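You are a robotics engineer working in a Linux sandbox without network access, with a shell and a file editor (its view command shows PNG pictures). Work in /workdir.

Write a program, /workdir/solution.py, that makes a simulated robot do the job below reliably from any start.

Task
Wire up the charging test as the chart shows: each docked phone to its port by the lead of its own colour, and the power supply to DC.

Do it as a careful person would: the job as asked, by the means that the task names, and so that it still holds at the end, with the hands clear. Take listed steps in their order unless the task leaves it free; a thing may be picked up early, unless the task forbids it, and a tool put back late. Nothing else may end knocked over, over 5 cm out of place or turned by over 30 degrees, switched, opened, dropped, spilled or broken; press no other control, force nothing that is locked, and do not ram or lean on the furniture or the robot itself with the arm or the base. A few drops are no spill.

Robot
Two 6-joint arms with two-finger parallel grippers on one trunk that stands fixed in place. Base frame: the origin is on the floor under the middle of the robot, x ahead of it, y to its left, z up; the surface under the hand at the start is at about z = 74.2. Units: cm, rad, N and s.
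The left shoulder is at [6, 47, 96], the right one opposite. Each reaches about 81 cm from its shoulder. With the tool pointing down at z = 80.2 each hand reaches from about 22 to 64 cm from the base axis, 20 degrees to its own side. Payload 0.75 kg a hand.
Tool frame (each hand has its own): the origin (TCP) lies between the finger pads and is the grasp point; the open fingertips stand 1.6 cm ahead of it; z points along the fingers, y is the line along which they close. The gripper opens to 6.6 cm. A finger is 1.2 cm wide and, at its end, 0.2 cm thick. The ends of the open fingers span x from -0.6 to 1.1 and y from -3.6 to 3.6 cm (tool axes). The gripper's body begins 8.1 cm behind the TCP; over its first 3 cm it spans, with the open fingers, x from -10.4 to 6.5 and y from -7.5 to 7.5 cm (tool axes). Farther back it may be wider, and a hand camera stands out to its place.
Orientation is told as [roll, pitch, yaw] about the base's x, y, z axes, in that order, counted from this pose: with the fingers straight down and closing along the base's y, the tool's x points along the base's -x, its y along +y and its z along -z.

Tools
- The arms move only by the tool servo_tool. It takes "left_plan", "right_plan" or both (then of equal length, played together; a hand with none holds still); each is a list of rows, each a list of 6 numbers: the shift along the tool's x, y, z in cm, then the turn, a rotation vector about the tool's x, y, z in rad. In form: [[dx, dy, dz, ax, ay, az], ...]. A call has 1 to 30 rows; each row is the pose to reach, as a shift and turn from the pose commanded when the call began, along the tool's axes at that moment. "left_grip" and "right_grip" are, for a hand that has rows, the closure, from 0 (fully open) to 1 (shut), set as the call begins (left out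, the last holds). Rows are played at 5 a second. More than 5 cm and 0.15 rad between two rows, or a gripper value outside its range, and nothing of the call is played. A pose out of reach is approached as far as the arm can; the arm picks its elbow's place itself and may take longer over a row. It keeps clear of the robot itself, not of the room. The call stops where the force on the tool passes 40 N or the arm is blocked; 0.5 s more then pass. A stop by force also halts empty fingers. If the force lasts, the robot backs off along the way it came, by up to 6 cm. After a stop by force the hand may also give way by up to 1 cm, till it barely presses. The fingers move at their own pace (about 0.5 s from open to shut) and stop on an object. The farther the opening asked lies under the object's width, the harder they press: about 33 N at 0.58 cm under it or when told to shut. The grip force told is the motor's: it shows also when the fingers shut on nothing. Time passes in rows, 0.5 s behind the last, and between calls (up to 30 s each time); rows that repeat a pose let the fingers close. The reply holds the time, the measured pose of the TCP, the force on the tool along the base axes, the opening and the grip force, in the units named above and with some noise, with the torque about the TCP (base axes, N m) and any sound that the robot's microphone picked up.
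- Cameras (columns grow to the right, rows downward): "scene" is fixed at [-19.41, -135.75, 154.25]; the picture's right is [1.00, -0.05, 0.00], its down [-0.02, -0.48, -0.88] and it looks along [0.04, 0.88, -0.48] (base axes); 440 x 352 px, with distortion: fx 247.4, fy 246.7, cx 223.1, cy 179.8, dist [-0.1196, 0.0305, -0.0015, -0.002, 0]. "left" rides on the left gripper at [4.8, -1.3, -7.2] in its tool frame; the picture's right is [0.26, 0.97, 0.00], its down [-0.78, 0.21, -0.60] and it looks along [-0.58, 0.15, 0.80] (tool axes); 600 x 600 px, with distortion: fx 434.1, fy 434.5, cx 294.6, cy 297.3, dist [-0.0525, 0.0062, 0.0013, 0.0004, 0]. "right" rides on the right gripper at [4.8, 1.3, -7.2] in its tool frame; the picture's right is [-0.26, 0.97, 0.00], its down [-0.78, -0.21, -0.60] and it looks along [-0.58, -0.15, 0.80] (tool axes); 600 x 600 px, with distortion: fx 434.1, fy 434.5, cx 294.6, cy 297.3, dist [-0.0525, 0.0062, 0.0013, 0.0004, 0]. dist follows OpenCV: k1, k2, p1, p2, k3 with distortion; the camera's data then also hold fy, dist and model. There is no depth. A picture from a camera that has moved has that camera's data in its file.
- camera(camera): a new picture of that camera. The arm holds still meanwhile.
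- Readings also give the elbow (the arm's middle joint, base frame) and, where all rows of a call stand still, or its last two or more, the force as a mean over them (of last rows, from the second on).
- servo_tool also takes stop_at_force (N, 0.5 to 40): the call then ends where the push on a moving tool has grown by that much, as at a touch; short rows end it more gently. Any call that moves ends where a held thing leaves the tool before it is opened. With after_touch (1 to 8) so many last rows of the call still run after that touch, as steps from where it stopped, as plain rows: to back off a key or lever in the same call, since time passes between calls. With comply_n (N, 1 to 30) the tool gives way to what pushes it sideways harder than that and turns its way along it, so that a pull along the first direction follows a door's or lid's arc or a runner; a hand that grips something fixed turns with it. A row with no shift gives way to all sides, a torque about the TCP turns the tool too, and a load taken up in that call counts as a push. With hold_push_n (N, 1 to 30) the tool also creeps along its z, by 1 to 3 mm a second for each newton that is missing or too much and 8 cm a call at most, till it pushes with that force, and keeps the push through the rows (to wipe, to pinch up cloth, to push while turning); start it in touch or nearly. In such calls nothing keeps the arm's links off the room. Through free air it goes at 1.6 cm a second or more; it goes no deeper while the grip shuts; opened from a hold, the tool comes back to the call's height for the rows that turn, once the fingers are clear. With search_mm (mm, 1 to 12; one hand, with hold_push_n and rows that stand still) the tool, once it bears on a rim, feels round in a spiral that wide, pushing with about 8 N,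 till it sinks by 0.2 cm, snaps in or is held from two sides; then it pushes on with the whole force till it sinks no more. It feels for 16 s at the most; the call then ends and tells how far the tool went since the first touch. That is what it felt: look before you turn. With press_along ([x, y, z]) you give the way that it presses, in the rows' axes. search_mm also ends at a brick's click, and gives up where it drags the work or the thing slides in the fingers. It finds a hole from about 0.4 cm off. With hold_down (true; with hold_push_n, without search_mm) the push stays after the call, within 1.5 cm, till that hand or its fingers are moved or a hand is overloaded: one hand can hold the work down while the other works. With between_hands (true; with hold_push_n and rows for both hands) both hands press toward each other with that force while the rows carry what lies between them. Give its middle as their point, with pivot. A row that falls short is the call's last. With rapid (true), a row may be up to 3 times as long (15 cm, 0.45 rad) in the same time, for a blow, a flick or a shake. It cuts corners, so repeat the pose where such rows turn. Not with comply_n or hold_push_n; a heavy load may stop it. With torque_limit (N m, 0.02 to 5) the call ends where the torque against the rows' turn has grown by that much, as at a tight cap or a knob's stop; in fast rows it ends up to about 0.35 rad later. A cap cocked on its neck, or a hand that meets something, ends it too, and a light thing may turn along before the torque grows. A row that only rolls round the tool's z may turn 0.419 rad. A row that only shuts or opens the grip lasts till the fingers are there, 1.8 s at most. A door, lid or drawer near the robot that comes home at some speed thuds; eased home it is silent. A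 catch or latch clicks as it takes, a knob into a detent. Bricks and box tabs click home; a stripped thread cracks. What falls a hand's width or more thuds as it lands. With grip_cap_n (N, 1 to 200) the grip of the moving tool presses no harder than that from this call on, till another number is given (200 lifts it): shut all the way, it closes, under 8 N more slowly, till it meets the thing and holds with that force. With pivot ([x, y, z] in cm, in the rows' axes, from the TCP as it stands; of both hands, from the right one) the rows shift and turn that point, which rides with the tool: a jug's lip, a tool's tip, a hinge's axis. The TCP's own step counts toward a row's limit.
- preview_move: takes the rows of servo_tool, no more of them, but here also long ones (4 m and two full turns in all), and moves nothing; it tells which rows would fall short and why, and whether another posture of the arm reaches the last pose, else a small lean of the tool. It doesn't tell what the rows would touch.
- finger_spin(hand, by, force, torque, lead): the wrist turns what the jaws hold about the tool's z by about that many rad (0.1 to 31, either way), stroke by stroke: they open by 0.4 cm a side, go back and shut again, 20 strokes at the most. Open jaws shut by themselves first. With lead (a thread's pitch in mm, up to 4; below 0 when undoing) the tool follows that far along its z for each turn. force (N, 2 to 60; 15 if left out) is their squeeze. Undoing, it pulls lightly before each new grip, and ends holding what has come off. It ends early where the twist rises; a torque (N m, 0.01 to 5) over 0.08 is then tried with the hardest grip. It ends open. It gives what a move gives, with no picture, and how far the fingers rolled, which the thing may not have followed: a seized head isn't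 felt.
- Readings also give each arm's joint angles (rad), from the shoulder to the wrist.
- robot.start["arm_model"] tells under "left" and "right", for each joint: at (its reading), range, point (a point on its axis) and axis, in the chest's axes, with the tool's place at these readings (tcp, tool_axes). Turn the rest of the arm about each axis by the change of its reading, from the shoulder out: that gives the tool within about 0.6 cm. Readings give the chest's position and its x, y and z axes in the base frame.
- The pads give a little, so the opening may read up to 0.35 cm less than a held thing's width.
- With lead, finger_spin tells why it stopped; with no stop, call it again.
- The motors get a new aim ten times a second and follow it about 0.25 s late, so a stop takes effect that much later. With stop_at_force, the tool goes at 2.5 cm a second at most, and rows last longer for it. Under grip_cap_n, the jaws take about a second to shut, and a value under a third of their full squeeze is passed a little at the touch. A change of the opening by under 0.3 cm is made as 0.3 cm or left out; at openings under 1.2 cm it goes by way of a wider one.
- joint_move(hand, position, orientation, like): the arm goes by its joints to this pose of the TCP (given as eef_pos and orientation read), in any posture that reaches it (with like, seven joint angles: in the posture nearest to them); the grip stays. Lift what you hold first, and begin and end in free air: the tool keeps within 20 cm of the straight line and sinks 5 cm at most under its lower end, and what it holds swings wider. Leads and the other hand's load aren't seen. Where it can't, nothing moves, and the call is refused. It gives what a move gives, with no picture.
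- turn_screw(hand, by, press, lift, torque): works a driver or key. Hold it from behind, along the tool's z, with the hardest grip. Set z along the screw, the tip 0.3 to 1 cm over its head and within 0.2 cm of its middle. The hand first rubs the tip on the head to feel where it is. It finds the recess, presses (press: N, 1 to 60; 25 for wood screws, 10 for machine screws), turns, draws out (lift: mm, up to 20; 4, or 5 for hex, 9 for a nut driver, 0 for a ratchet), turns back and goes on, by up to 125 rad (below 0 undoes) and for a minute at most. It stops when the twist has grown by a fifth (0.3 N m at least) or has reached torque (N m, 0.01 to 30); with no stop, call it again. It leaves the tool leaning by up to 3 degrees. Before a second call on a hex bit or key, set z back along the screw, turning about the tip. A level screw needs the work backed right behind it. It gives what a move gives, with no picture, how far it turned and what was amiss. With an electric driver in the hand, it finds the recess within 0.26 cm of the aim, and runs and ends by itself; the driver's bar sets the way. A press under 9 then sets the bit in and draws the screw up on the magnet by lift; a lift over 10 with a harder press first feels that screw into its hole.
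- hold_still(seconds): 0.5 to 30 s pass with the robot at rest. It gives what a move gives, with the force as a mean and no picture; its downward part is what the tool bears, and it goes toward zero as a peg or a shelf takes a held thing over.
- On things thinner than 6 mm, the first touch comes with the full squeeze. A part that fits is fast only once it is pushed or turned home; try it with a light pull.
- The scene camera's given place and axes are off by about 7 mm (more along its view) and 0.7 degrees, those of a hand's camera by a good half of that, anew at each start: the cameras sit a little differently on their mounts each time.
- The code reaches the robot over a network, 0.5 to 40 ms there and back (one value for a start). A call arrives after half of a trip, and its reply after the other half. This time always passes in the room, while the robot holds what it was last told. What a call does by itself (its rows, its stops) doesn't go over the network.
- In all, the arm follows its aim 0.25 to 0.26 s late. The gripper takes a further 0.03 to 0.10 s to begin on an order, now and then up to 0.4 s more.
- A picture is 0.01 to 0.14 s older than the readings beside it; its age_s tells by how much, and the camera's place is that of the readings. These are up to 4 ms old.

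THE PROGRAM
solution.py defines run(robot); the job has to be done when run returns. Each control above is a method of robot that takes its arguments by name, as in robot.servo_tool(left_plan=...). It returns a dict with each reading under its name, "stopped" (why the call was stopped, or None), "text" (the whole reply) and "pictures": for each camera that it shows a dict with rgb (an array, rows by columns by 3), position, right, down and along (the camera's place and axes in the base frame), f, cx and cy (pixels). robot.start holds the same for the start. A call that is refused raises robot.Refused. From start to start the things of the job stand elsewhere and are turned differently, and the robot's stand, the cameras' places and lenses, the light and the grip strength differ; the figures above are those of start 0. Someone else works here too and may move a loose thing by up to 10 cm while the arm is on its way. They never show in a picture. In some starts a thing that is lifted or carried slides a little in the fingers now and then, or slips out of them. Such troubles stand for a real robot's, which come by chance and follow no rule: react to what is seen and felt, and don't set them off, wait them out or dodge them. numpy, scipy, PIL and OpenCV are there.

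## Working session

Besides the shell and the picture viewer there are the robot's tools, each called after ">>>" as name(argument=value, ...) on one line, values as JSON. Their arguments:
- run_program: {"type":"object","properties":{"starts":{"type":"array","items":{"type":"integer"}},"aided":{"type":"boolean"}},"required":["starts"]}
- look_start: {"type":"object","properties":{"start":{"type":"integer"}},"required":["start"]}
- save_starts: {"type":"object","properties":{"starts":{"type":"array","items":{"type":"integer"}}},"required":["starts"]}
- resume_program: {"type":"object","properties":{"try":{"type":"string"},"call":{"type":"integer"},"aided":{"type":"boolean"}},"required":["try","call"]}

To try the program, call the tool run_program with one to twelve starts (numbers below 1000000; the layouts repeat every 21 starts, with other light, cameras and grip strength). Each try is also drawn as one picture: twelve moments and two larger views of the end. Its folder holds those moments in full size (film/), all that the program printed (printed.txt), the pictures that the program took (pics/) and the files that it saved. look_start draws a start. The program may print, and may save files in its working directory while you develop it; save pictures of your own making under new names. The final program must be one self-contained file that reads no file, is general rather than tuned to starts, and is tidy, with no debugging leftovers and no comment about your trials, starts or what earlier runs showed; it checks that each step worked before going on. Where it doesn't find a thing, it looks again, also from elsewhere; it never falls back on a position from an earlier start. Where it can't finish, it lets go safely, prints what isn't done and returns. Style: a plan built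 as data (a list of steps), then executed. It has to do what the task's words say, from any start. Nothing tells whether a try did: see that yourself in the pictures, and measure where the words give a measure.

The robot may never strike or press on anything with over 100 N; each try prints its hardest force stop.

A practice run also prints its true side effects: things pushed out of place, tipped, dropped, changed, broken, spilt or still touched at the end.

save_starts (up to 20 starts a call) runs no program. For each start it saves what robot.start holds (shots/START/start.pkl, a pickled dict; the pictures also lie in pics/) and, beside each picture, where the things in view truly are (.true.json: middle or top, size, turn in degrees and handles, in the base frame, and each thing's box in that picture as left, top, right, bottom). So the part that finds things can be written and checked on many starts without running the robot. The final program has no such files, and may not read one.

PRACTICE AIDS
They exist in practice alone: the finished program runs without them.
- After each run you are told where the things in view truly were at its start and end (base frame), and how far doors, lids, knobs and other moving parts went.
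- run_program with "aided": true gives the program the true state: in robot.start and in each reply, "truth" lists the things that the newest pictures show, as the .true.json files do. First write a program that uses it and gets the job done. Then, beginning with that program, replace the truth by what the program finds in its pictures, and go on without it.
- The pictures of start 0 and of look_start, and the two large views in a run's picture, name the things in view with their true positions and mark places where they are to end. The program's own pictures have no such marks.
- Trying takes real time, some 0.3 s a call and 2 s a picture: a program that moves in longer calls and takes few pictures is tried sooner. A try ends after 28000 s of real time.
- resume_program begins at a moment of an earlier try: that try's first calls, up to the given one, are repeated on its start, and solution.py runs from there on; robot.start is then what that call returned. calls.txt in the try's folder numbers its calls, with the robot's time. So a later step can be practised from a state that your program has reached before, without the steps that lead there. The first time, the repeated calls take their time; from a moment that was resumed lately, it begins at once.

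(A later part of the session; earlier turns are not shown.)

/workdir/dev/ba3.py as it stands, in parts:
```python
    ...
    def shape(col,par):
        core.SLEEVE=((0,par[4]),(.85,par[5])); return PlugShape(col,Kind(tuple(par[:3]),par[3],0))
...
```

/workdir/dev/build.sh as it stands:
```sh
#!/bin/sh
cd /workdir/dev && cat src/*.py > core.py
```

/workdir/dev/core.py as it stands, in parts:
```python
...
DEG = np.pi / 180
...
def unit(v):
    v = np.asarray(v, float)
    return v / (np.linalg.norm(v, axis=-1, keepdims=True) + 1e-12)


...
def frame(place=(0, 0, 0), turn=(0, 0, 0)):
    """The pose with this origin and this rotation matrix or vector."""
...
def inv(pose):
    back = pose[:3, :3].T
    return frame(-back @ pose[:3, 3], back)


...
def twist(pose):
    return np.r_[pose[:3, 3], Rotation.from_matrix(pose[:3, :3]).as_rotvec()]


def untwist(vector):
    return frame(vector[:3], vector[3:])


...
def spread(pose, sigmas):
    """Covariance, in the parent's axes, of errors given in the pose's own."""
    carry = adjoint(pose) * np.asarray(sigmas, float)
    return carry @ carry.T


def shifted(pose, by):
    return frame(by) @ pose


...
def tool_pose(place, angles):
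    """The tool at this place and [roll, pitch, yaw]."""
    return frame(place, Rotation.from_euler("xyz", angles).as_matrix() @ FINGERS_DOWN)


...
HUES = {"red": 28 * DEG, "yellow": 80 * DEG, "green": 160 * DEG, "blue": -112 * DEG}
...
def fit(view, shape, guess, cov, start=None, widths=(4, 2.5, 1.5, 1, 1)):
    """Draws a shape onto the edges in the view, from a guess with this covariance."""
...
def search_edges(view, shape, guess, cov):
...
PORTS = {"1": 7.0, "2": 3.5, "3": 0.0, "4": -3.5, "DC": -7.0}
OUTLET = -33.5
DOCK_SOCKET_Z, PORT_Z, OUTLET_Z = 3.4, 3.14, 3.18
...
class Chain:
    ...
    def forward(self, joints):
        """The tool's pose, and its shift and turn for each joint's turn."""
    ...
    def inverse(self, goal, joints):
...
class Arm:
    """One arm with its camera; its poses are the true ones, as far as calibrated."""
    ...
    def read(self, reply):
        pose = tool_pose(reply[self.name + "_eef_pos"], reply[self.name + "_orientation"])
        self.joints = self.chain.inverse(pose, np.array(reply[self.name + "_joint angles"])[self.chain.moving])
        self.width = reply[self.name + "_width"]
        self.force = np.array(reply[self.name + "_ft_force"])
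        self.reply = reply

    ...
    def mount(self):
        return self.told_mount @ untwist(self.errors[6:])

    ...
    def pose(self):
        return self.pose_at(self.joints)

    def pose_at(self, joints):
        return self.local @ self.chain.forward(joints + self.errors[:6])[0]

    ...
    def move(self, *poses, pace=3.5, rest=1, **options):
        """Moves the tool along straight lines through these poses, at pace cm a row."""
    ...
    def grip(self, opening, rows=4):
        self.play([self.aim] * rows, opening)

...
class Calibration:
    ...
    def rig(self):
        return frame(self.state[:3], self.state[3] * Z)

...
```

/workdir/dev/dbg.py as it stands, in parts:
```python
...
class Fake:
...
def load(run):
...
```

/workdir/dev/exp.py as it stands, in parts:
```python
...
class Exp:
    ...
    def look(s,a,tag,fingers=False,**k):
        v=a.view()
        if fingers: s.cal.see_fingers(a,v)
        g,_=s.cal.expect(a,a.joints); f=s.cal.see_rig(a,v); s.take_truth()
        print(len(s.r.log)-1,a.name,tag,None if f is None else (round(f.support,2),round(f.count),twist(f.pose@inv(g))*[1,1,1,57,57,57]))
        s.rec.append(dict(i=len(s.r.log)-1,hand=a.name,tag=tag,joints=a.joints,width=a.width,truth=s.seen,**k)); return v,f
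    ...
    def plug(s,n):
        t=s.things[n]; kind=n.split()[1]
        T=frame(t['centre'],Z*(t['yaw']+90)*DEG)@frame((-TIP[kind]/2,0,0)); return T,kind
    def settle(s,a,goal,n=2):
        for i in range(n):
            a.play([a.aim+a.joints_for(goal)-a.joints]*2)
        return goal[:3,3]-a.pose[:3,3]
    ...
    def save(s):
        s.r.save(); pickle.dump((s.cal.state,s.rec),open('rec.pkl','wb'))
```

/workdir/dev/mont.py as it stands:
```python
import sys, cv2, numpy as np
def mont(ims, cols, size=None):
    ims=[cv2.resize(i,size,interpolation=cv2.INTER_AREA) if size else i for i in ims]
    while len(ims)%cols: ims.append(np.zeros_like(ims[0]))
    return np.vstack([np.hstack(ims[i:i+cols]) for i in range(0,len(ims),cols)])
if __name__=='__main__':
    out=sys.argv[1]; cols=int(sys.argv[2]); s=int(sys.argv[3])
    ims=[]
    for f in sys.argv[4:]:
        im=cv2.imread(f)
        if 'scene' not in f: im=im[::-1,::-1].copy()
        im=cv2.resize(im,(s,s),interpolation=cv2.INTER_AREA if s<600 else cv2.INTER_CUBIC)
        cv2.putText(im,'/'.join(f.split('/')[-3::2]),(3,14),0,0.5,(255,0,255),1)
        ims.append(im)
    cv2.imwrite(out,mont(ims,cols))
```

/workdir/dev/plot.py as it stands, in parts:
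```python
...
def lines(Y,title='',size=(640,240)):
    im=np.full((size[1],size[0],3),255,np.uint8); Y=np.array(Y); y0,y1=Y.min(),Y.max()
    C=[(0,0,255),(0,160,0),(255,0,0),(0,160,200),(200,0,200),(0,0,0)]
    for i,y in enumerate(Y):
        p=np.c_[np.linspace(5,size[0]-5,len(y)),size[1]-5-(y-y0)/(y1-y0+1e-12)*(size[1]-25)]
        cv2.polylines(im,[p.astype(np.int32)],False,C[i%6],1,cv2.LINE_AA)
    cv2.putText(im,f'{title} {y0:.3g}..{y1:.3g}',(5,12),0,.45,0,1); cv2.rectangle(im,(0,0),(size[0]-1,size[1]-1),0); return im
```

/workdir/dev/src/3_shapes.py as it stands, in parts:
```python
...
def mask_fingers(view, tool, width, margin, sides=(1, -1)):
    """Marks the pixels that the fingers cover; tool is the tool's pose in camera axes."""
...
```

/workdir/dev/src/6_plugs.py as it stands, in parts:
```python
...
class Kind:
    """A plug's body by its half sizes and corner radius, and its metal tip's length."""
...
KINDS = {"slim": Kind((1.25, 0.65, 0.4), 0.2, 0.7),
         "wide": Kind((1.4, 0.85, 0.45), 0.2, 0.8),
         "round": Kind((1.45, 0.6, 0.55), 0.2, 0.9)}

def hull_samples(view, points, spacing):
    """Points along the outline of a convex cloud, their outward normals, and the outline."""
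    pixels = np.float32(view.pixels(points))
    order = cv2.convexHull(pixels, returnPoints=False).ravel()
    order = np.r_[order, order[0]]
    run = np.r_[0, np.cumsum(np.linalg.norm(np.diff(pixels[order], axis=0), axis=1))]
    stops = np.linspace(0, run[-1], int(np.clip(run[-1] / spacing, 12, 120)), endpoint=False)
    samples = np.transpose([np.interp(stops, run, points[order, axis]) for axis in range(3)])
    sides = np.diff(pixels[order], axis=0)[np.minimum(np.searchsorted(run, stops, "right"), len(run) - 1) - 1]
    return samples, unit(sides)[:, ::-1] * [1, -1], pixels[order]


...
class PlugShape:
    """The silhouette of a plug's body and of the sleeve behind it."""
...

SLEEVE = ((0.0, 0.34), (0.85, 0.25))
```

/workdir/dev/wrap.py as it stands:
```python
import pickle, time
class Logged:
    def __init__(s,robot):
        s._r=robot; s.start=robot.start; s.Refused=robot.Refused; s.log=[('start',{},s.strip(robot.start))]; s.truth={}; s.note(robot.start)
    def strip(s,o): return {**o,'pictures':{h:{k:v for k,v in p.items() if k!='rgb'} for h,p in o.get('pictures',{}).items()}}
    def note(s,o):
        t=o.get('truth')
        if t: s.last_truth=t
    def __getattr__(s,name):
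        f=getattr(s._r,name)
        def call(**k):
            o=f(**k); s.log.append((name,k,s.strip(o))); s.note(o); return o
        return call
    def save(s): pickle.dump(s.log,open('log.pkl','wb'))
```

View /workdir/dev/z.png

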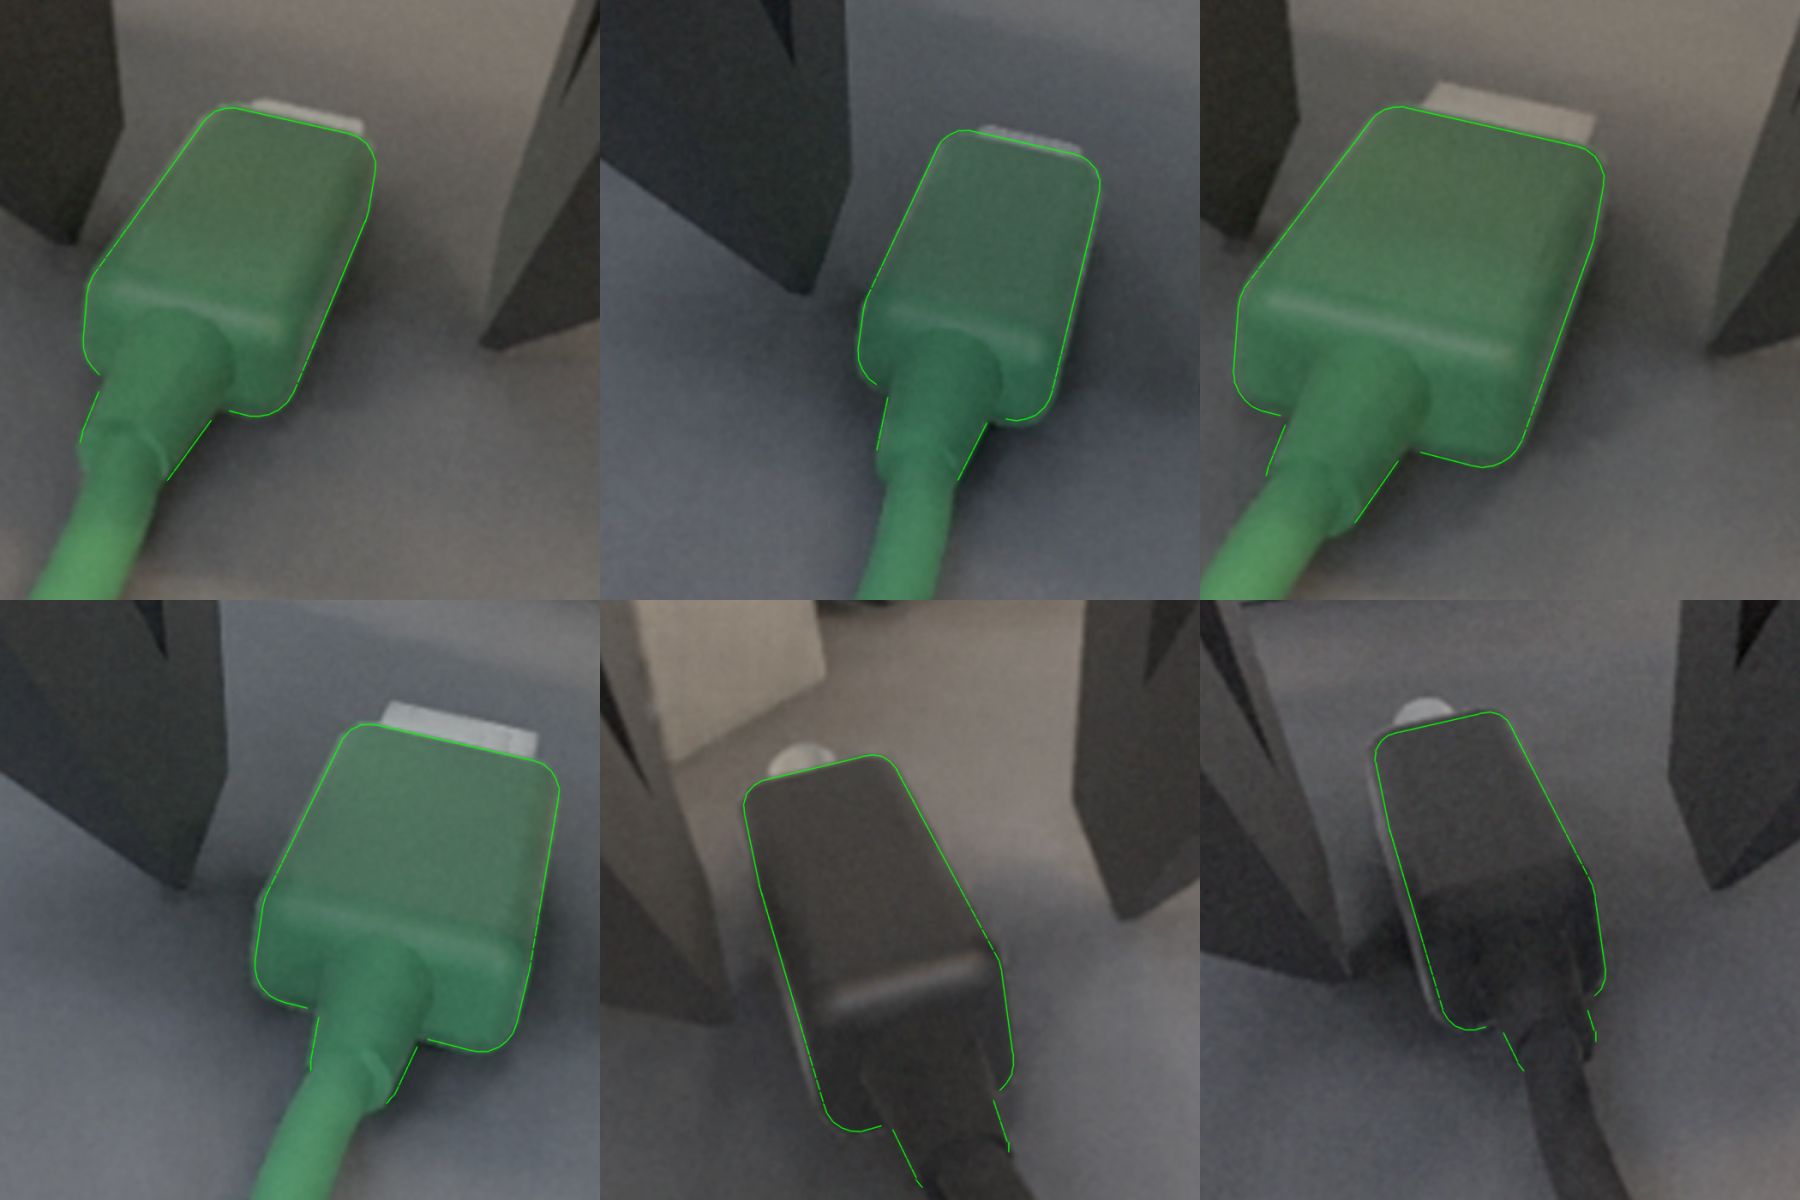

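```bash
cd /workdir/dev; python3 - <<'E'
p='src/6_plugs.py'; s=open(p).read()
a=s.index('KINDS = '); b=s.index('def hull_samples')
s=s[:a]+'''KINDS = {"slim": Kind((1.295, 0.638, 0.388), 0.24, 0.6),
         "wide": Kind((1.345, 0.836, 0.436), 0.24, 0.9),
         "round": Kind((1.41, 0.56, 0.5), 0.2, 1.0)}
SLEEVE = ((0.0, 0.345), (0.85, 0.25))


'''+s[b:s.rindex('SLEEVE = ')]+'''def refine(view, shape, guess, cov, wide=False):
    """A plug's pose in camera axes, its covariance, and the share of its outline that was found."""
    found = fit(view, shape, guess, cov, search_edges(view, shape, guess, cov) if wide else None)
    return found.pose, np.linalg.inv(0.3 * found.info + np.linalg.inv(cov)), found.support


'''
open(p,'w').write(s)
E
./build.sh
cat > exp2.py <<'E'
from exp import *
import builtins
OUT=open('out.txt','w')
def P(*a): builtins.print(*a,file=OUT,flush=True)
import exp; exp.print=P
def eul(T): return np.r_[T[:3,3],Rotation.from_matrix(T[:3,:3]).as_euler('xyz',True)]
class Exp2(Exp):
    def pick2(s,a,n,tilt=30):
        T,kind=s.plug(n); K=KINDS[kind]; h=K.half; s.shape=S=PlugShape(n.split()[0],K); s.K=K
        G=tool_pose((-.2,0,1.647*np.cos(tilt*DEG)+.95*np.sin(tilt*DEG)-h[2]),(0,-tilt*DEG,0)); T[2,3]=s.cal.state[2]+h[2]
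        a.move(shifted(T@G,12*Z),opening=6.6)
        for z,sg in((4,.5),(1.2,.15)):
            a.move(shifted(T@G,z*Z),opening=2*h[1]+1.4,pace=2); v,f=s.look(a,'hover',plug=n); C=a.pose@a.mount; g=inv(C)@T
            M,cov,sup=refine(v,S,g,spread(g,[sg,sg,.05,.03,.03,.06]),True); T=C@M; P('  plug',eul(T),sup)
        g=T@G; s.settle(a,shifted(g,1.1*Z),1)
        a.move(shifted(a.pose_at(a.aim),-1.2*Z),pace=.5); a.grip(0); P('  grip',a.width)
        H=inv(a.pose)@T; P('  held raw',eul(inv(G)),eul(H)); H=frame(H[:3,3]*[1,0,1],np.c_[unit(H[:3,0]*[1,0,1]),Y,np.cross(unit(H[:3,0]*[1,0,1]),Y)])
        s.held=H; s.hcov=spread(inv(a.mount)@H,[.1,.04,.06,.02,.03,.02])
        a.move(shifted(g,6*Z),pace=1.5); s.inhand(a,'lift')
    def inhand(s,a,tag,grow=.02):
        v,f=s.look(a,tag)
        if f is not None: a.local=s.cal.rig@inv(f.pose)@inv(a.pose@a.mount)
        if s.shape.key in HUES: mask_fingers(v,inv(a.mount),a.width,2,(int(np.sign(a.mount[1,3])),))
        else: mask_fingers(v,inv(a.mount),a.width,2)
        g=inv(a.mount)@s.held; M,s.hcov,sup=refine(v,s.shape,g,s.hcov+spread(g,np.array([1,.3,1,.3,1,.3])*grow))
        H=a.mount@M; t=frame((s.K.half[0]+s.K.tip,0,0)); P('  in hand',tag,eul(inv(s.held@t)@H@t),round(sup,2)); s.held=H; s.rec[-1]['held']=H
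    def tipT(s): return s.held@frame((s.K.half[0]+s.K.tip,0,0))
    def tool_for(s,sock,off):
        return sock@frame(off)@inv(s.tipT())
    def tip(s,a,sock,q=None): return inv(sock)@a.pose_at(a.joints if q is None else q)@s.tipT()
    def carry(s,a,sock):
        g=s.tool_for(sock,(-5,0,3)); a.move(g,pace=2.5); a.move(s.tool_for(sock,(-4,0,0)),pace=1.5); s.inhand(a,'far')
        a.move(s.tool_for(sock,(-1.2,0,0)),pace=1); s.inhand(a,'near')
def socket(cal,name):
    if name in PORTS: return cal.rig@frame((.05,PORTS[name],PORT_Z))
    if name=='OUT': return cal.rig@frame((.03,OUTLET,OUTLET_Z))
    return cal.rig@frame((0,name,DOCK_SOCKET_Z))
E
cat > ../solution.py <<'E'
import sys; sys.path.insert(0,'/workdir/dev')
from exp2 import *
def run(robot):
    e=Exp2(robot); D=[]; rng=np.random.default_rng(0)
    try:
        y=e.cal.state[1]
        h,n,sn=('right','red wide plug','2') if y<-3 else ('left','green slim plug',14.5) if y<5 else ('right','black round plug0','DC')
        a=e.arms[h]; e.pick2(a,n); sock=socket(e.cal,sn); e.carry(a,sock)
        for k in range(70):
            off=rng.uniform(-1,1,2)*[.4,.35]
            a.move(e.tool_for(sock,(-2,*off)),pace=1); a.move(e.tool_for(sock,(-.8,*off)),pace=.5)
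            if k%10==0: e.inhand(a,'peck',.04)
            bias=np.r_[-.8,off]-e.tip(a,sock)[:3,3]; tr=[]
            for x in np.arange(-.4,.55,.1):
                ok=a.move(e.tool_for(sock,np.r_[x,off]+bias),pace=.3,rest=0); t=e.tip(a,sock); tr.append(np.r_[x,eul(t),a.force@sock[:3,:3],a.joints,a.aim])
                if t[0,3]>.25 or not ok: break
            D.append(np.array(tr)); P(k,off,tr[3][1:4],tr[-1][:10],'sound' in a.reply['text'] or 'click' in a.reply['text'])
    finally: e.save(); pickle.dump(D,open('pecks.pkl','wb'))
E
```

```text
(no output)
```

>>> run_program(starts=[0,4,9], aided=true)

```text
start 0: the program ran to its end; ended at 788 s after 882 calls; force stops 0; side effects: red lead b is still touched; picture: runs/012_start0/film.png
truly, at the start (base frame, cm): red lead middle [38.0, -4.5, 74.4]; red slim plug middle [49.9, -3.6, 74.6], turned -108.0 degrees; red wide plug middle [47.2, -12.2, 74.6], turned -108.0 degrees; green lead middle [35.2, 26.4, 74.4]; green slim plug middle [46.9, 28.8, 74.6], turned -100.0 degrees; green wide plug middle [45.4, 20.0, 74.6], turned -100.0 degrees; yellow lead middle [31.2, 4.6, 74.3]; yellow slim plug middle [43.2, 5.4, 74.6], turned -109.0 degrees; yellow wide plug middle [40.0, -3.4, 74.7], turned -107.0 degrees; blue lead middle [28.0, -13.7, 74.3]; blue slim plug middle [38.3, -7.6, 74.6], turned -83.0 degrees; blue wide plug middle [39.5, -16.7, 74.6], turned -82.0 degrees; black lead middle [35.1, -27.1, 74.4]; black round plug middle [46.5, -30.9, 74.7], turned -131.0 degrees; black round plug middle [40.7, -37.7, 74.7], turned -131.0 degrees; docked phone middle [58.7, -21.9, 77.6], turned -97.0 degrees
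truly, at the end (base frame, cm): red lead middle [40.8, -1.9, 75.3]; red slim plug middle [49.9, -3.6, 74.6], turned -112.0 degrees; red wide plug middle [52.2, -1.8, 78.2], turned -96.0 degrees; green lead middle [35.2, 26.4, 74.4]; green slim plug middle [46.9, 28.8, 74.6], turned -100.0 degrees; green wide plug middle [45.4, 20.0, 74.6], turned -100.0 degrees; yellow lead middle [31.2, 4.8, 74.3]; yellow slim plug middle [43.2, 5.4, 74.6], turned -109.0 degrees; blue lead middle [28.8, -11.8, 74.4]; black lead middle [35.1, -27.1, 74.4]; docked phone middle [62.3, 6.9, 77.6], turned -97.0 degrees; docked phone middle [63.4, 15.8, 77.6], turned -97.0 degrees; docked phone middle [58.7, -21.9, 77.6], turned -97.0 degrees; docked phone middle [57.6, -30.8, 77.6], turned -97.0 degrees; wiring chart middle [82.3, -6.5, 87.3], turned -95.0 degrees

start 4: the program ran to its end; ended at 785 s after 871 calls; force stops 0; side effects: green lead a is still touched; picture: runs/012_start4/film.png
truly, at the start (base frame, cm): red lead middle [31.8, 11.9, 74.5]; red slim plug middle [43.7, 10.2, 74.6], turned -121.0 degrees; red wide plug middle [39.1, 2.5, 74.6], turned -121.0 degrees; green lead middle [39.0, 36.6, 74.4]; green slim plug middle [50.4, 40.1, 74.6], turned -95.0 degrees; green wide plug middle [49.7, 31.1, 74.6], turned -95.0 degrees; yellow lead middle [32.2, 19.0, 74.5]; yellow slim plug middle [42.1, 25.9, 74.6], turned -79.0 degrees; yellow wide plug middle [43.9, 17.1, 74.7], turned -78.0 degrees; blue lead middle [30.4, -3.3, 74.4]; blue slim plug middle [42.2, -3.2, 74.6], turned -112.0 degrees; blue wide plug middle [39.0, -11.6, 74.6], turned -112.0 degrees; black lead middle [26.1, -19.9, 74.4]; black round plug middle [37.9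, -17.8, 74.7], turned -102.0 degrees; black round plug middle [36.0, -26.6, 74.7], turned -102.0 degrees; docked phone middle [53.8, -11.7, 77.6], turned -104.0 degrees
truly, at the end (base frame, cm): green lead middle [42.0, 26.7, 75.1]; green slim plug middle [52.4, 18.9, 77.2], turned -104.0 degrees; black lead middle [26.1, -19.9, 74.4]; black round plug middle [36.0, -26.6, 74.7], turned -102.0 degrees; docked phone middle [60.8, 16.5, 77.6], turned -104.0 degrees; docked phone middle [62.9, 25.2, 77.6], turned -104.0 degrees; freshly glued phone middle [30.7, -54.9, 76.1], turned -104.0 degrees; lilac back glass middle [40.4, -57.3, 75.7], turned -104.0 degrees; docked phone middle [53.8, -11.7, 77.6], turned -104.0 degrees; ribbed wooden rest middle [40.4, -57.3, 74.9], turned -104.0 degrees; phone battery middle [55.3, 51.2, 75.7], turned -104.0 degrees; wiring chart middle [78.1, -3.2, 87.3], turned -104.0 degrees; end stop middle [27.7, -65.0, 75.0], turned -104.0 degrees; short parts rest middle [52.6, 54.5, 74.8], turned -104.0 degrees; end stop middle [35.9, -67.0, 75.0], turned -104.0 degrees; windowed silicone pad middle [50.1, -59.7, 75.8], turned -104.0 degrees

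start 9: the program ran to its end; ended at 784 s after 879 calls; force stops 0; side effects: black lead a is still touched; picture: runs/012_start9/film.png
truly, at the start (base frame, cm): red lead middle [34.6, 7.5, 74.5]; red slim plug middle [46.7, 10.7, 74.6], turned -106.0 degrees; red wide plug middle [44.4, 2.0, 74.6], turned -106.0 degrees; green lead middle [24.1, 26.7, 74.0]; green slim plug middle [35.2, 30.8, 74.6], turned -92.0 degrees; green wide plug middle [35.0, 21.8, 74.6], turned -92.0 degrees; yellow lead middle [26.8, 7.2, 74.3]; yellow slim plug middle [36.7, 13.8, 74.6], turned -79.0 degrees; yellow wide plug middle [38.6, 5.0, 74.6], turned -79.0 degrees; blue lead middle [33.0, -7.7, 74.4]; blue slim plug middle [44.5, -4.4, 74.6], turned -96.0 degrees; blue wide plug middle [43.6, -13.4, 74.6], turned -96.0 degrees; black lead middle [34.8, -19.6, 74.4]; black round plug middle [46.7, -17.9, 74.7], turned -104.0 degrees; black round plug middle [44.5, -26.6, 74.7], turned -104.0 degrees; docked phone middle [58.1, 20.8, 77.6], turned -89.0 degrees
truly, at the end (base frame, cm): red wide plug middle [44.4, 2.0, 74.6], turned -106.0 degrees; green slim plug middle [35.2, 30.8, 74.6], turned -92.0 degrees; green wide plug middle [35.0, 21.8, 74.6], turned -92.0 degrees; yellow slim plug middle [36.7, 13.8, 74.6], turned -79.0 degrees; blue slim plug middle [44.5, -4.4, 74.6], turned -96.0 degrees; black lead middle [37.9, -10.5, 75.4]; black round plug middle [49.3, -0.2, 77.4], turned -88.0 degrees; docked phone middle [58.3, -8.2, 77.6], turned -89.0 degrees; docked phone middle [58.4, -17.2, 77.6], turned -89.0 degrees; docked phone middle [58.1, 20.8, 77.6], turned -89.0 degrees; phone battery middle [44.2, 53.1, 75.7], turned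 -89.0 degrees; short parts rest middle [40.6, 55.7, 74.8], turned -89.0 degrees; docked phone middle [58.0, 29.8, 77.6], turned -89.0 degrees; wiring chart middle [81.7, -0.2, 87.3], turned -90.0 degrees
```

```bash
cd /workdir/dev; cat plot.py; for s in 0 4 9; do grep -v '^[0-9]* \[' ../runs/012_start$s/out.txt | tail -n +10 | grep -v "np.float" | cut -c1-150; done; cat > an6.py <<'E'
from dbg import *
ims=[]
for s in (0,4,9):
    D=pickle.load(open(f'../runs/012_start{s}/pecks.pkl','rb')); im=np.full((600,600,3),255,np.uint8); px=lambda r:(int(300-r[2]*450),int(300-r[3]*450))
    for g in np.arange(-6,7): cv2.line(im,(300+g*45,0),(300+g*45,600),(220,)*3 if g else (150,)*3); cv2.line(im,(0,300+g*45),(600,300+g*45),(220,)*3 if g else (150,)*3)
    for t in D:
        ok=t[-1,1]>.2; col=(0,160,0) if ok else (0,0,220); k=np.flatnonzero(t[:,1]>-.12); k=k[0] if len(k) else -1
        cv2.circle(im,px(t[k]),4,col,-1); cv2.polylines(im,[np.array([px(r) for r in t[k:]])],False,col,1,cv2.LINE_AA)
    ims.append(im); print(np.sort([t[:,1].max() for t in D]))
cv2.imwrite('z.png',mont(ims,3))
E
python3 an6.py
```

```text
import numpy as np,cv2
def scatter(xs,ys,title='',size=(400,300),cols=None):
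    im=np.full((size[1],size[0],3),255,np.uint8); X=np.concatenate(xs);Y=np.concatenate(ys)
    x0,x1,y0,y1=X.min(),X.max(),Y.min(),Y.max(); 
    f=lambda x,y:(int(10+(x-x0)/(x1-x0+1e-12)*(size[0]-20)),int(size[1]-10-(y-y0)/(y1-y0+1e-12)*(size[1]-45)))
    cv2.line(im,f(0,y0),f(0,y1),(200,200,200)); cv2.line(im,f(x0,0),f(x1,0),(200,200,200))
    C=[(0,0,255),(0,160,0),(255,0,0),(0,160,200),(200,0,200),(0,0,0)]
    for i,(x,y) in enumerate(zip(xs,ys)):
        for a,b in zip(x,y): cv2.circle(im,f(a,b),2,C[i%6],-1)
    cv2.putText(im,title,(5,12),0,.45,0,1); cv2.putText(im,f'x {x0:.3g}..{x1:.3g} y {y0:.3g}..{y1:.3g}',(5,28),0,.45,0,1); cv2.rectangle(im,(0,0),(size[0]-1,size[1]-1),0)
    return im
def lines(Y,title='',size=(640,240)):
    im=np.full((size[1],size[0],3),255,np.uint8); Y=np.array(Y); y0,y1=Y.min(),Y.max()
    C=[(0,0,255),(0,160,0),(255,0,0),(0,160,200),(200,0,200),(0,0,0)]
    for i,y in enumerate(Y):
        p=np.c_[np.linspace(5,size[0]-5,len(y)),size[1]-5-(y-y0)/(y1-y0+1e-12)*(size[1]-25)]
        cv2.polylines(im,[p.astype(np.int32)],False,C[i%6],1,cv2.LINE_AA)
    cv2.putText(im,f'{title} {y0:.3g}..{y1:.3g}',(5,12),0,.45,0,1); cv2.rectangle(im,(0,0),(size[0]-1,size[1]-1),0); return im
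  plug [ 46.74 -11.84  74.46   0.06   0.01 -17.34] 0.7609175254064318
  plug [ 46.79 -11.82  74.45   0.26  -1.04 -17.29] 0.752110442178111
  grip 1.59
  held raw [  0.56   0.     1.37 180.   -30.   180.  ] [   0.69   -0.18    1.31  179.35  -30.29 -179.3 ]
  in hand lift [-0.   -0.04 -0.06 -0.84  1.36 -0.28] 0.73
  in hand far [ 0.   -0.02  0.01 -0.96 -0.17 -0.46] 0.69
  in hand near [-0.02  0.02  0.03  0.48 -0.52  0.52] 0.74
  in hand peck [-0.01  0.    0.02  0.29 -0.3   0.03] 0.72
  in hand peck [-0.09  0.02 -0.2   0.4   6.4   0.43] 0.72
  in hand peck [ 0.03 -0.01  0.03  0.07 -1.32 -0.09] 0.71
  in hand peck [-0.02 -0.01 -0.15 -0.15  3.88 -0.21] 0.72
  in hand peck [-0.05  0.    0.02 -0.2   0.06  0.02] 0.72
  in hand peck [-0.02 -0.   -0.02  0.37  0.68 -0.12] 0.7
  in hand peck [ 0.03 -0.03 -0.14  0.42  3.21 -0.24] 0.73
23 left hover None
  plug [50.38 40.03 74.48 -0.58  0.55 -4.79] 0.7477438703788148
25 left hover None
  plug [50.37 40.03 74.45  0.22  0.49 -4.75] 0.7405251478463085
  grip 1.17
  held raw [  0.58   0.     1.41 180.   -30.   180.  ] [   0.78   -0.05    1.26 -179.94  -30.2  -179.84]
  in hand lift [-0.    0.02 -0.04  0.07  0.07  0.35] 0.72
  in hand far [-0.    0.   -0.    0.14  0.14  0.11] 0.71
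  in hand near [-0.01  0.    0.01 -0.06 -0.2   0.05] 0.68
  in hand peck [ 0.   -0.    0.01 -0.01 -0.16 -0.07] 0.69
  in hand peck [-0.08 -0.   -0.07 -0.06  3.14 -0.06] 0.68
  in hand peck [-0.05  0.   -0.12  0.2   2.93  0.1 ] 0.67
  in hand peck [-0.03  0.    0.03 -0.02 -2.93  0.08] 0.69
  in hand peck [ -0.06  -0.     0.24  -0.4  -11.21   0.31] 0.63
  in hand peck [-0.07 -0.   -0.1   0.19  3.8  -0.42] 0.73
  in hand peck [-0.03  0.   -0.11  0.08  5.02  0.02] 0.73
  plug [ 46.24 -17.62  74.49  -1.31   1.78 -14.03] 0.7570444091969671
  plug [ 46.3  -17.66  74.48  -2.26   0.79 -14.35] 0.7098572094910044
  grip 1.08
  held raw [  0.53   0.     1.31 180.   -30.   180.  ] [  0.55  -0.04   1.29 179.92 -29.69 179.7 ]
  in hand lift [-0.06 -0.03  0.06  0.43 -0.82  0.  ] 0.68
  in hand far [-0.06  0.03 -0.02  1.07  1.01  0.17] 0.67
  in hand near [ 0.04 -0.01 -0.02 -0.02 -0.08 -0.04] 0.65
  in hand peck [ 0.04 -0.01 -0.01 -0.19 -0.37 -0.02] 0.66
  in hand peck [ 0.02  0.02 -0.1  -0.05  2.06  0.52] 0.68
  in hand peck [ 0.   -0.01 -0.03 -0.45  0.33 -0.15] 0.65
  in hand peck [-0.01  0.    0.01  0.34 -0.19  0.1 ] 0.67
  in hand peck [-0.02 -0.    0.04  0.23 -1.97 -0.15] 0.65
  in hand peck [ 0.01  0.   -0.    0.09 -0.28  0.09] 0.65
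  in hand peck [ 0.03 -0.02  0.04 -0.65 -3.93 -0.58] 0.65
[-0.12 -0.12 -0.11 -0.11 -0.11 -0.11 -0.11 -0.1  -0.1  -0.1  -0.1  -0.1  -0.1  -0.1  -0.1  -0.09 -0.09 -0.09 -0.09 -0.09 -0.09 -0.09 -0.09 -0.08 -0.08 -0.08 -0.08 -0.08 -0.07 -0.06 -0.05 -0.05 -0.05
 -0.05 -0.05 -0.05 -0.05 -0.04 -0.04 -0.04 -0.04 -0.04 -0.04 -0.04 -0.04 -0.04 -0.03 -0.03 -0.03 -0.03 -0.03 -0.03 -0.03 -0.03 -0.03 -0.03 -0.02 -0.02 -0.02 -0.02 -0.02 -0.02 -0.02 -0.02 -0.02 -0.01
 -0.01 -0.    0.04  0.08]
[0.01 0.02 0.03 0.04 0.04 0.04 0.05 0.05 0.05 0.05 0.06 0.06 0.06 0.06 0.06 0.07 0.07 0.07 0.07 0.07 0.07 0.08 0.08 0.08 0.08 0.08 0.08 0.08 0.08 0.08 0.08 0.08 0.08 0.1  0.1  0.1  0.1  0.11 0.11
 0.11 0.11 0.11 0.11 0.12 0.12 0.12 0.14 0.14 0.15 0.15 0.16 0.17 0.17 0.18 0.18 0.18 0.19 0.2  0.2  0.2  0.23 0.23 0.26 0.26 0.28 0.29 0.3  0.35 0.35 0.36]
[0.13 0.13 0.13 0.13 0.14 0.14 0.14 0.14 0.14 0.14 0.15 0.15 0.15 0.15 0.15 0.15 0.15 0.15 0.16 0.16 0.16 0.16 0.16 0.16 0.16 0.16 0.17 0.17 0.17 0.17 0.17 0.17 0.17 0.17 0.17 0.18 0.18 0.18 0.18
 0.18 0.18 0.18 0.18 0.18 0.18 0.18 0.18 0.18 0.18 0.19 0.19 0.19 0.19 0.2  0.2  0.2  0.2  0.21 0.21 0.21 0.21 0.21 0.21 0.21 0.22 0.23 0.26 0.26 0.27 0.29]
```

View /workdir/dev/z.png

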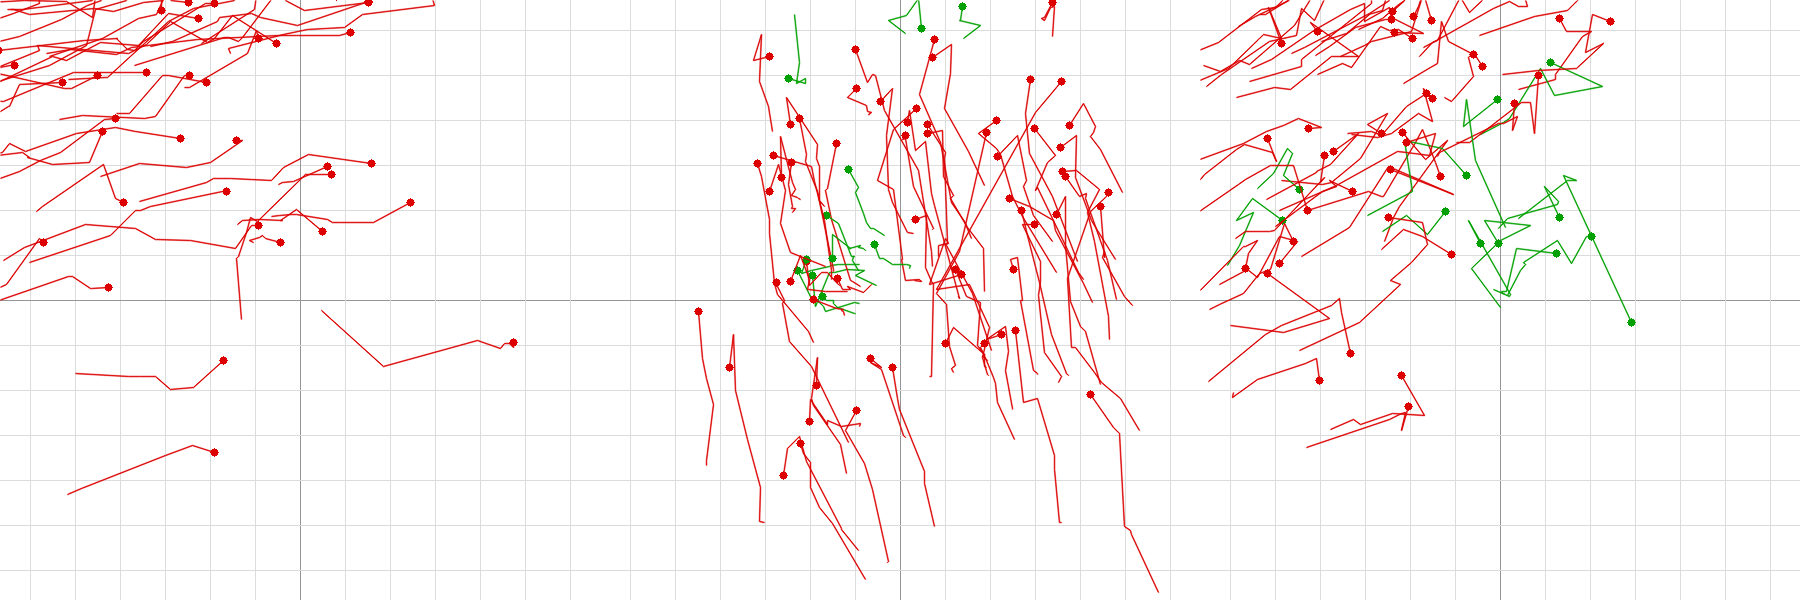

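```bash
cd /workdir/dev; cat > an7.py <<'E'
from dbg import *
from plot import *
ims=[]
for s,h in ((0,'right'),(4,'left'),(9,'right')):
    log,st,pic=load(f'012_start{s}'); a=Arm(Fake(st),h); Q=[];A=[];F=[]; aim=a.chain.forward(a.aim)[0]; qa=a.aim
    for name,k,o in log[1:]:
        if h+'_plan' in k:
            aim=aim@untwist(np.array(k[h+'_plan'][-1])); qa=a.chain.inverse(aim,qa); a.read(o); Q.append(a.joints); A.append(qa); F.append(a.force)
    Q=np.array(Q)[20:80];A=np.array(A)[20:80]; m=Q.mean(0)
    for j in (0,1,2,3,4): ims.append(lines([(A[:,j]-m[j])*1e3,(Q[:,j]-m[j])*1e3],f's{s} j{j} aim red, q green',(600,280)))
cv2.imwrite('z.png',mont([ims[i+5*k] for i in range(5) for k in range(3)],3))
E
python3 an7.py
```

```text
(no output)
```

View /workdir/dev/z.png

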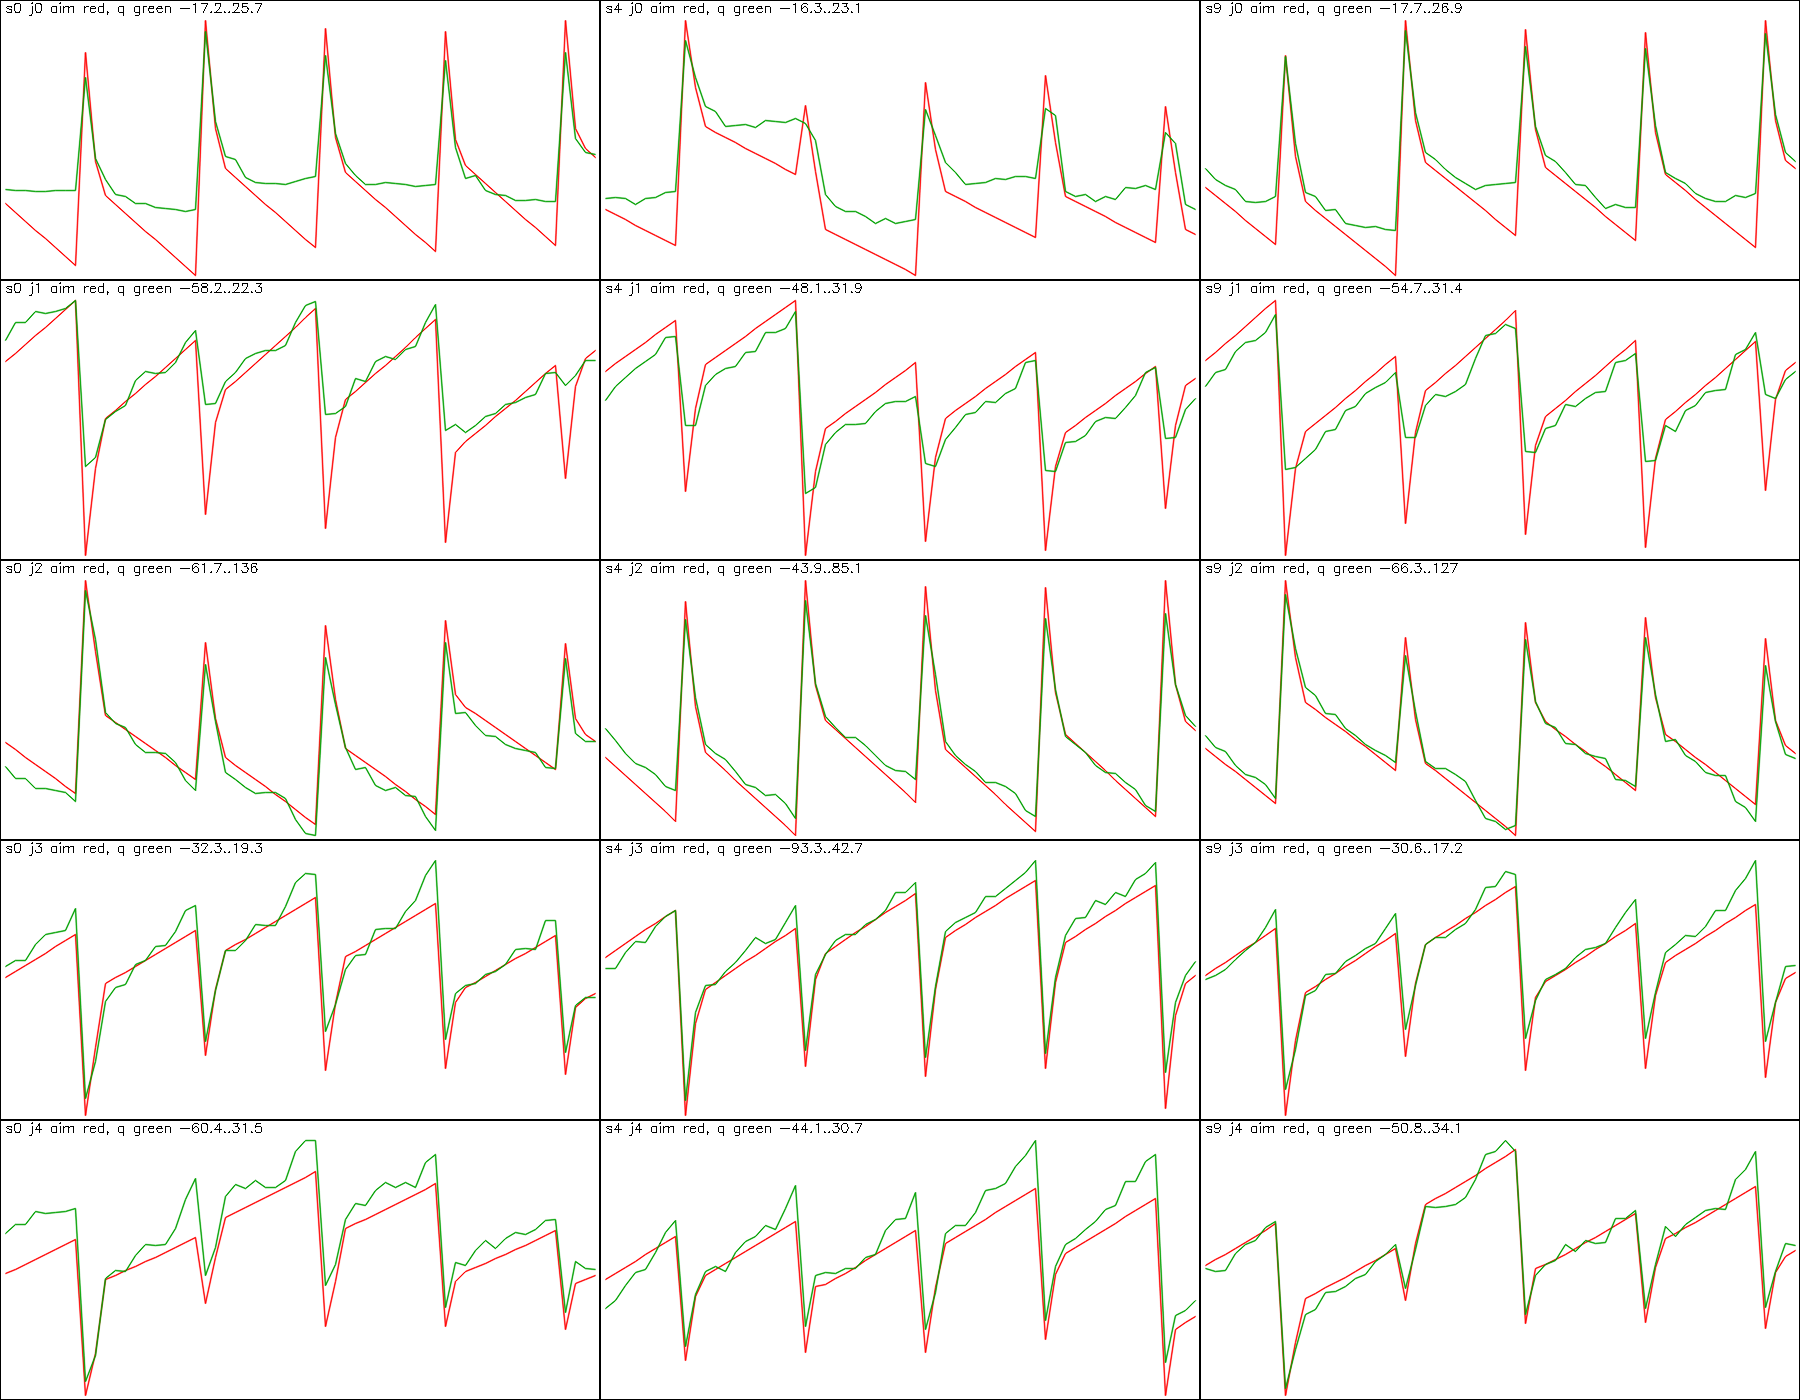

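```bash
cd /workdir/dev; cat > an7.py <<'E'
from dbg import *
from plot import *
ims=[]
for s,h in ((0,'right'),(4,'left'),(9,'right')):
    log,st,pic=load(f'012_start{s}'); a=Arm(Fake(st),h); Q=[];A=[];F=[];E=[]; aim=a.chain.forward(a.aim)[0]; qa=a.aim
    for name,k,o in log[1:]:
        if h+'_plan' in k:
            aim=aim@untwist(np.array(k[h+'_plan'][-1])); qa=a.chain.inverse(aim,qa); a.read(o); Q.append(a.joints); A.append(qa); F.append(a.force)
            T=a.chain.forward(a.joints)[0]; E.append(np.r_[T[:3,3]-aim[:3,3],twist(T@inv(aim))[3:]*1e3,o['t']])
    E=np.array(E); D=(np.array(Q)-A)*1e3
    ims+=[lines(E[10:110,:3].T,'pos err xyz',(900,230)),lines(E[10:110,3:6].T,'rot err',(900,230)),lines(E[:,:3].T,'pos err xyz all',(900,230)),lines(D[10:110,:5].T,'q-aim',(900,230))]
    if s==0: print(np.c_[E,D,F][22:50]); print(log[60][2]['text'])
cv2.imwrite('z.png',mont(ims,2))
E
python3 an7.py
```

```text
[[ -0.15   0.23   0.07  -3.02   0.59  -2.12  49.8    5.11   7.02 -16.64   0.88  14.35   0.05  -5.8   -5.9    1.5 ]
 [ -0.24   0.29   0.07  -3.56   2.66  -1.63  50.5    6.55   7.77 -18.87   3.06  17.37  -1.29  -5.4   -6.7    0.9 ]
 [ -0.35   0.33   0.1   -2.56   3.48  -0.12  51.2    7.96   4.27 -13.18   3.69  14.99  -0.27  -6.    -5.3    1.8 ]
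 [ -0.44   0.38   0.1   -4.29   3.7    3.86  51.9    9.63   2.27  -9.15   2.95  13.57  -1.88  -7.7   -6.4    2.  ]
 [ -0.53   0.41   0.1   -4.3    3.66   4.85  52.7   11.09   0.15  -4.84   2.13  11.9   -0.11  -6.7   -6.8    1.7 ]
 [ -0.62   0.53   0.11  -1.44   5.2    6.37  53.4   12.56  -0.03  -5.47   5.25  11.03  -0.74  -5.8   -5.5    3.1 ]
 [ -0.06  -0.48  -1.49 -22.29  16.62  -0.63  54.7   -4.22  28.04  -8.17   3.29   4.99  -8.47   5.4    6.4   -2.7 ]
 [ -0.17  -0.23  -0.5  -10.07   5.21   0.35  56.1    0.44   3.58   9.01  -2.87  -0.8    1.75  -3.5   -3.4   -0.2 ]
 [ -0.11   0.05  -0.02  -1.61  -1.55  -0.09  57.2    2.67  -0.46   2.29  -3.49   0.4    4.3   -5.2   -5.4    0.9 ]
 [ -0.05   0.06   0.07  -1.62  -1.59   1.91  57.9    1.78  -0.5   -0.79  -1.99   1.66  -0.34  -4.6   -6.3    1.9 ]
 [ -0.1    0.1    0.04  -0.78  -1.76   2.41  58.7    2.87  -1.04   1.38  -2.44  -0.18   1.54  -5.4   -5.5    0.9 ]
 [ -0.1    0.15  -0.04  -0.47   0.18   0.41  59.4    3.09   3.91  -6.51   0.28   3.97   0.79  -3.6   -4.3    2.6 ]
 [ -0.17   0.2   -0.03  -2.18   0.42   1.39  60.1    4.64   4.15  -7.37  -0.16   6.2    0.37  -3.4   -3.9    1.4 ]
 [ -0.27   0.21  -0.02  -2.73   2.49   4.87  60.9    5.4    0.87  -1.82   1.61   4.21  -2.32  -5.8   -6.3    0.8 ]
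 [ -0.36   0.22  -0.02  -2.74   2.45   4.87  61.6    6.74  -1.57   3.1    0.53   2.71   0.48  -6.1   -6.1    0.6 ]
 [ -0.45   0.24  -0.02  -4.14   4.66   3.85  62.3    8.01  -1.23   1.7    2.1    6.73   0.35  -8.7   -7.3    1.7 ]
 [ -0.52   0.29  -0.02  -5.37   7.87  -0.16  63.     9.24   2.33  -6.56   5.26  15.61   0.43 -11.7  -10.7    4.  ]
 [ -0.61   0.3   -0.02  -7.78   9.23  -2.67  63.8   11.05   3.08  -8.45   5.04  21.11   2.52 -12.7  -12.5    5.3 ]
 [ -0.1   -0.36  -1.62 -24.1   16.63  -1.63  65.1   -1.86  34.65 -17.07   2.79  10.03  -7.08   4.7    6.8   -2.1 ]
 [ -0.09  -0.03  -0.28  -6.08   3.3    0.89  66.5    1.08   5.92  -2.92  -0.04   3.56  -1.77  -4.    -5.1    0.3 ]
 [ -0.     0.15   0.18  -0.83  -1.83   1.42  67.4    2.08   2.69 -10.99   0.05   7.37  -3.38  -5.2   -5.9    1.5 ]
 [ -0.05   0.13   0.17  -2.54  -1.59  -0.6   68.3    3.     2.86 -10.99  -1.08  10.06  -1.08  -5.    -5.5    0.2 ]
 [  0.03   0.13   0.11  -0.85  -1.9    0.42  69.     1.47   4.4  -11.97  -0.35   6.92  -2.52  -4.8   -6.1    1.2 ]
 [ -0.04   0.15   0.13  -1.39   0.17   1.9   69.8    2.12   3.31 -11.19   1.82   8.06  -4.85  -5.2   -6.1    1.4 ]
 [ -0.13   0.17   0.05  -0.55  -0.     2.41  70.5    3.53   1.29  -4.31   0.41   3.58  -0.82  -5.1   -5.1    1.3 ]
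 [ -0.23   0.18   0.05  -0.56  -0.04   2.4   71.2    5.01  -1.58   1.47  -0.78   1.76   2.31  -5.8   -6.8    1.3 ]
 [ -0.32   0.25   0.09  -1.11   2.03   5.89  72.     6.16  -2.97   2.16   1.8    2.54  -1.69  -5.9   -5.5    0.7 ]
 [ -0.42   0.36   0.1   -1.49   5.1    3.38  72.7    8.27   1.29  -7.8    5.48  11.33  -2.34  -7.4   -6.9    0.9 ]]
t: 63.8
left_eef_pos: [30.32, 42.29, 99.96]
left_orientation: [0.003, -0.035, -0.051]
left_ft_force: [1.7, -0.4, -0.2]
left_moment: [-0.07, -0.08, 0.0]
left_width: 6.59
left_grasp_force: 0.1
left_joint angles: [0.197, -0.367, 0.0, 2.147, -0.009, 1.33, 0.148]
left_elbow: [0.9, 48.0, 126.11]
right_eef_pos: [51.81, -2.88, 78.97]
right_orientation: [0.016, -0.526, -0.159]
right_ft_force: [-12.7, -12.5, 5.3]
right_moment: [-0.04, -0.02, -0.08]
right_width: 1.59
right_grasp_force: 32.8
right_joint angles: [0.902, 1.072, 0.0, 0.799, -0.52, 1.044, 1.269]
right_elbow: [24.1, -24.11, 105.12]
right joints allow a turn about the tool's z of: [1.745, -4.189]
chest position: [-0.03, -0.02, 95.99]
chest axes: [[1.0, 0.0, 0.0003], [0.0, 1.0, 0.0001], [-0.0003, -0.0001, 1.0]]
```

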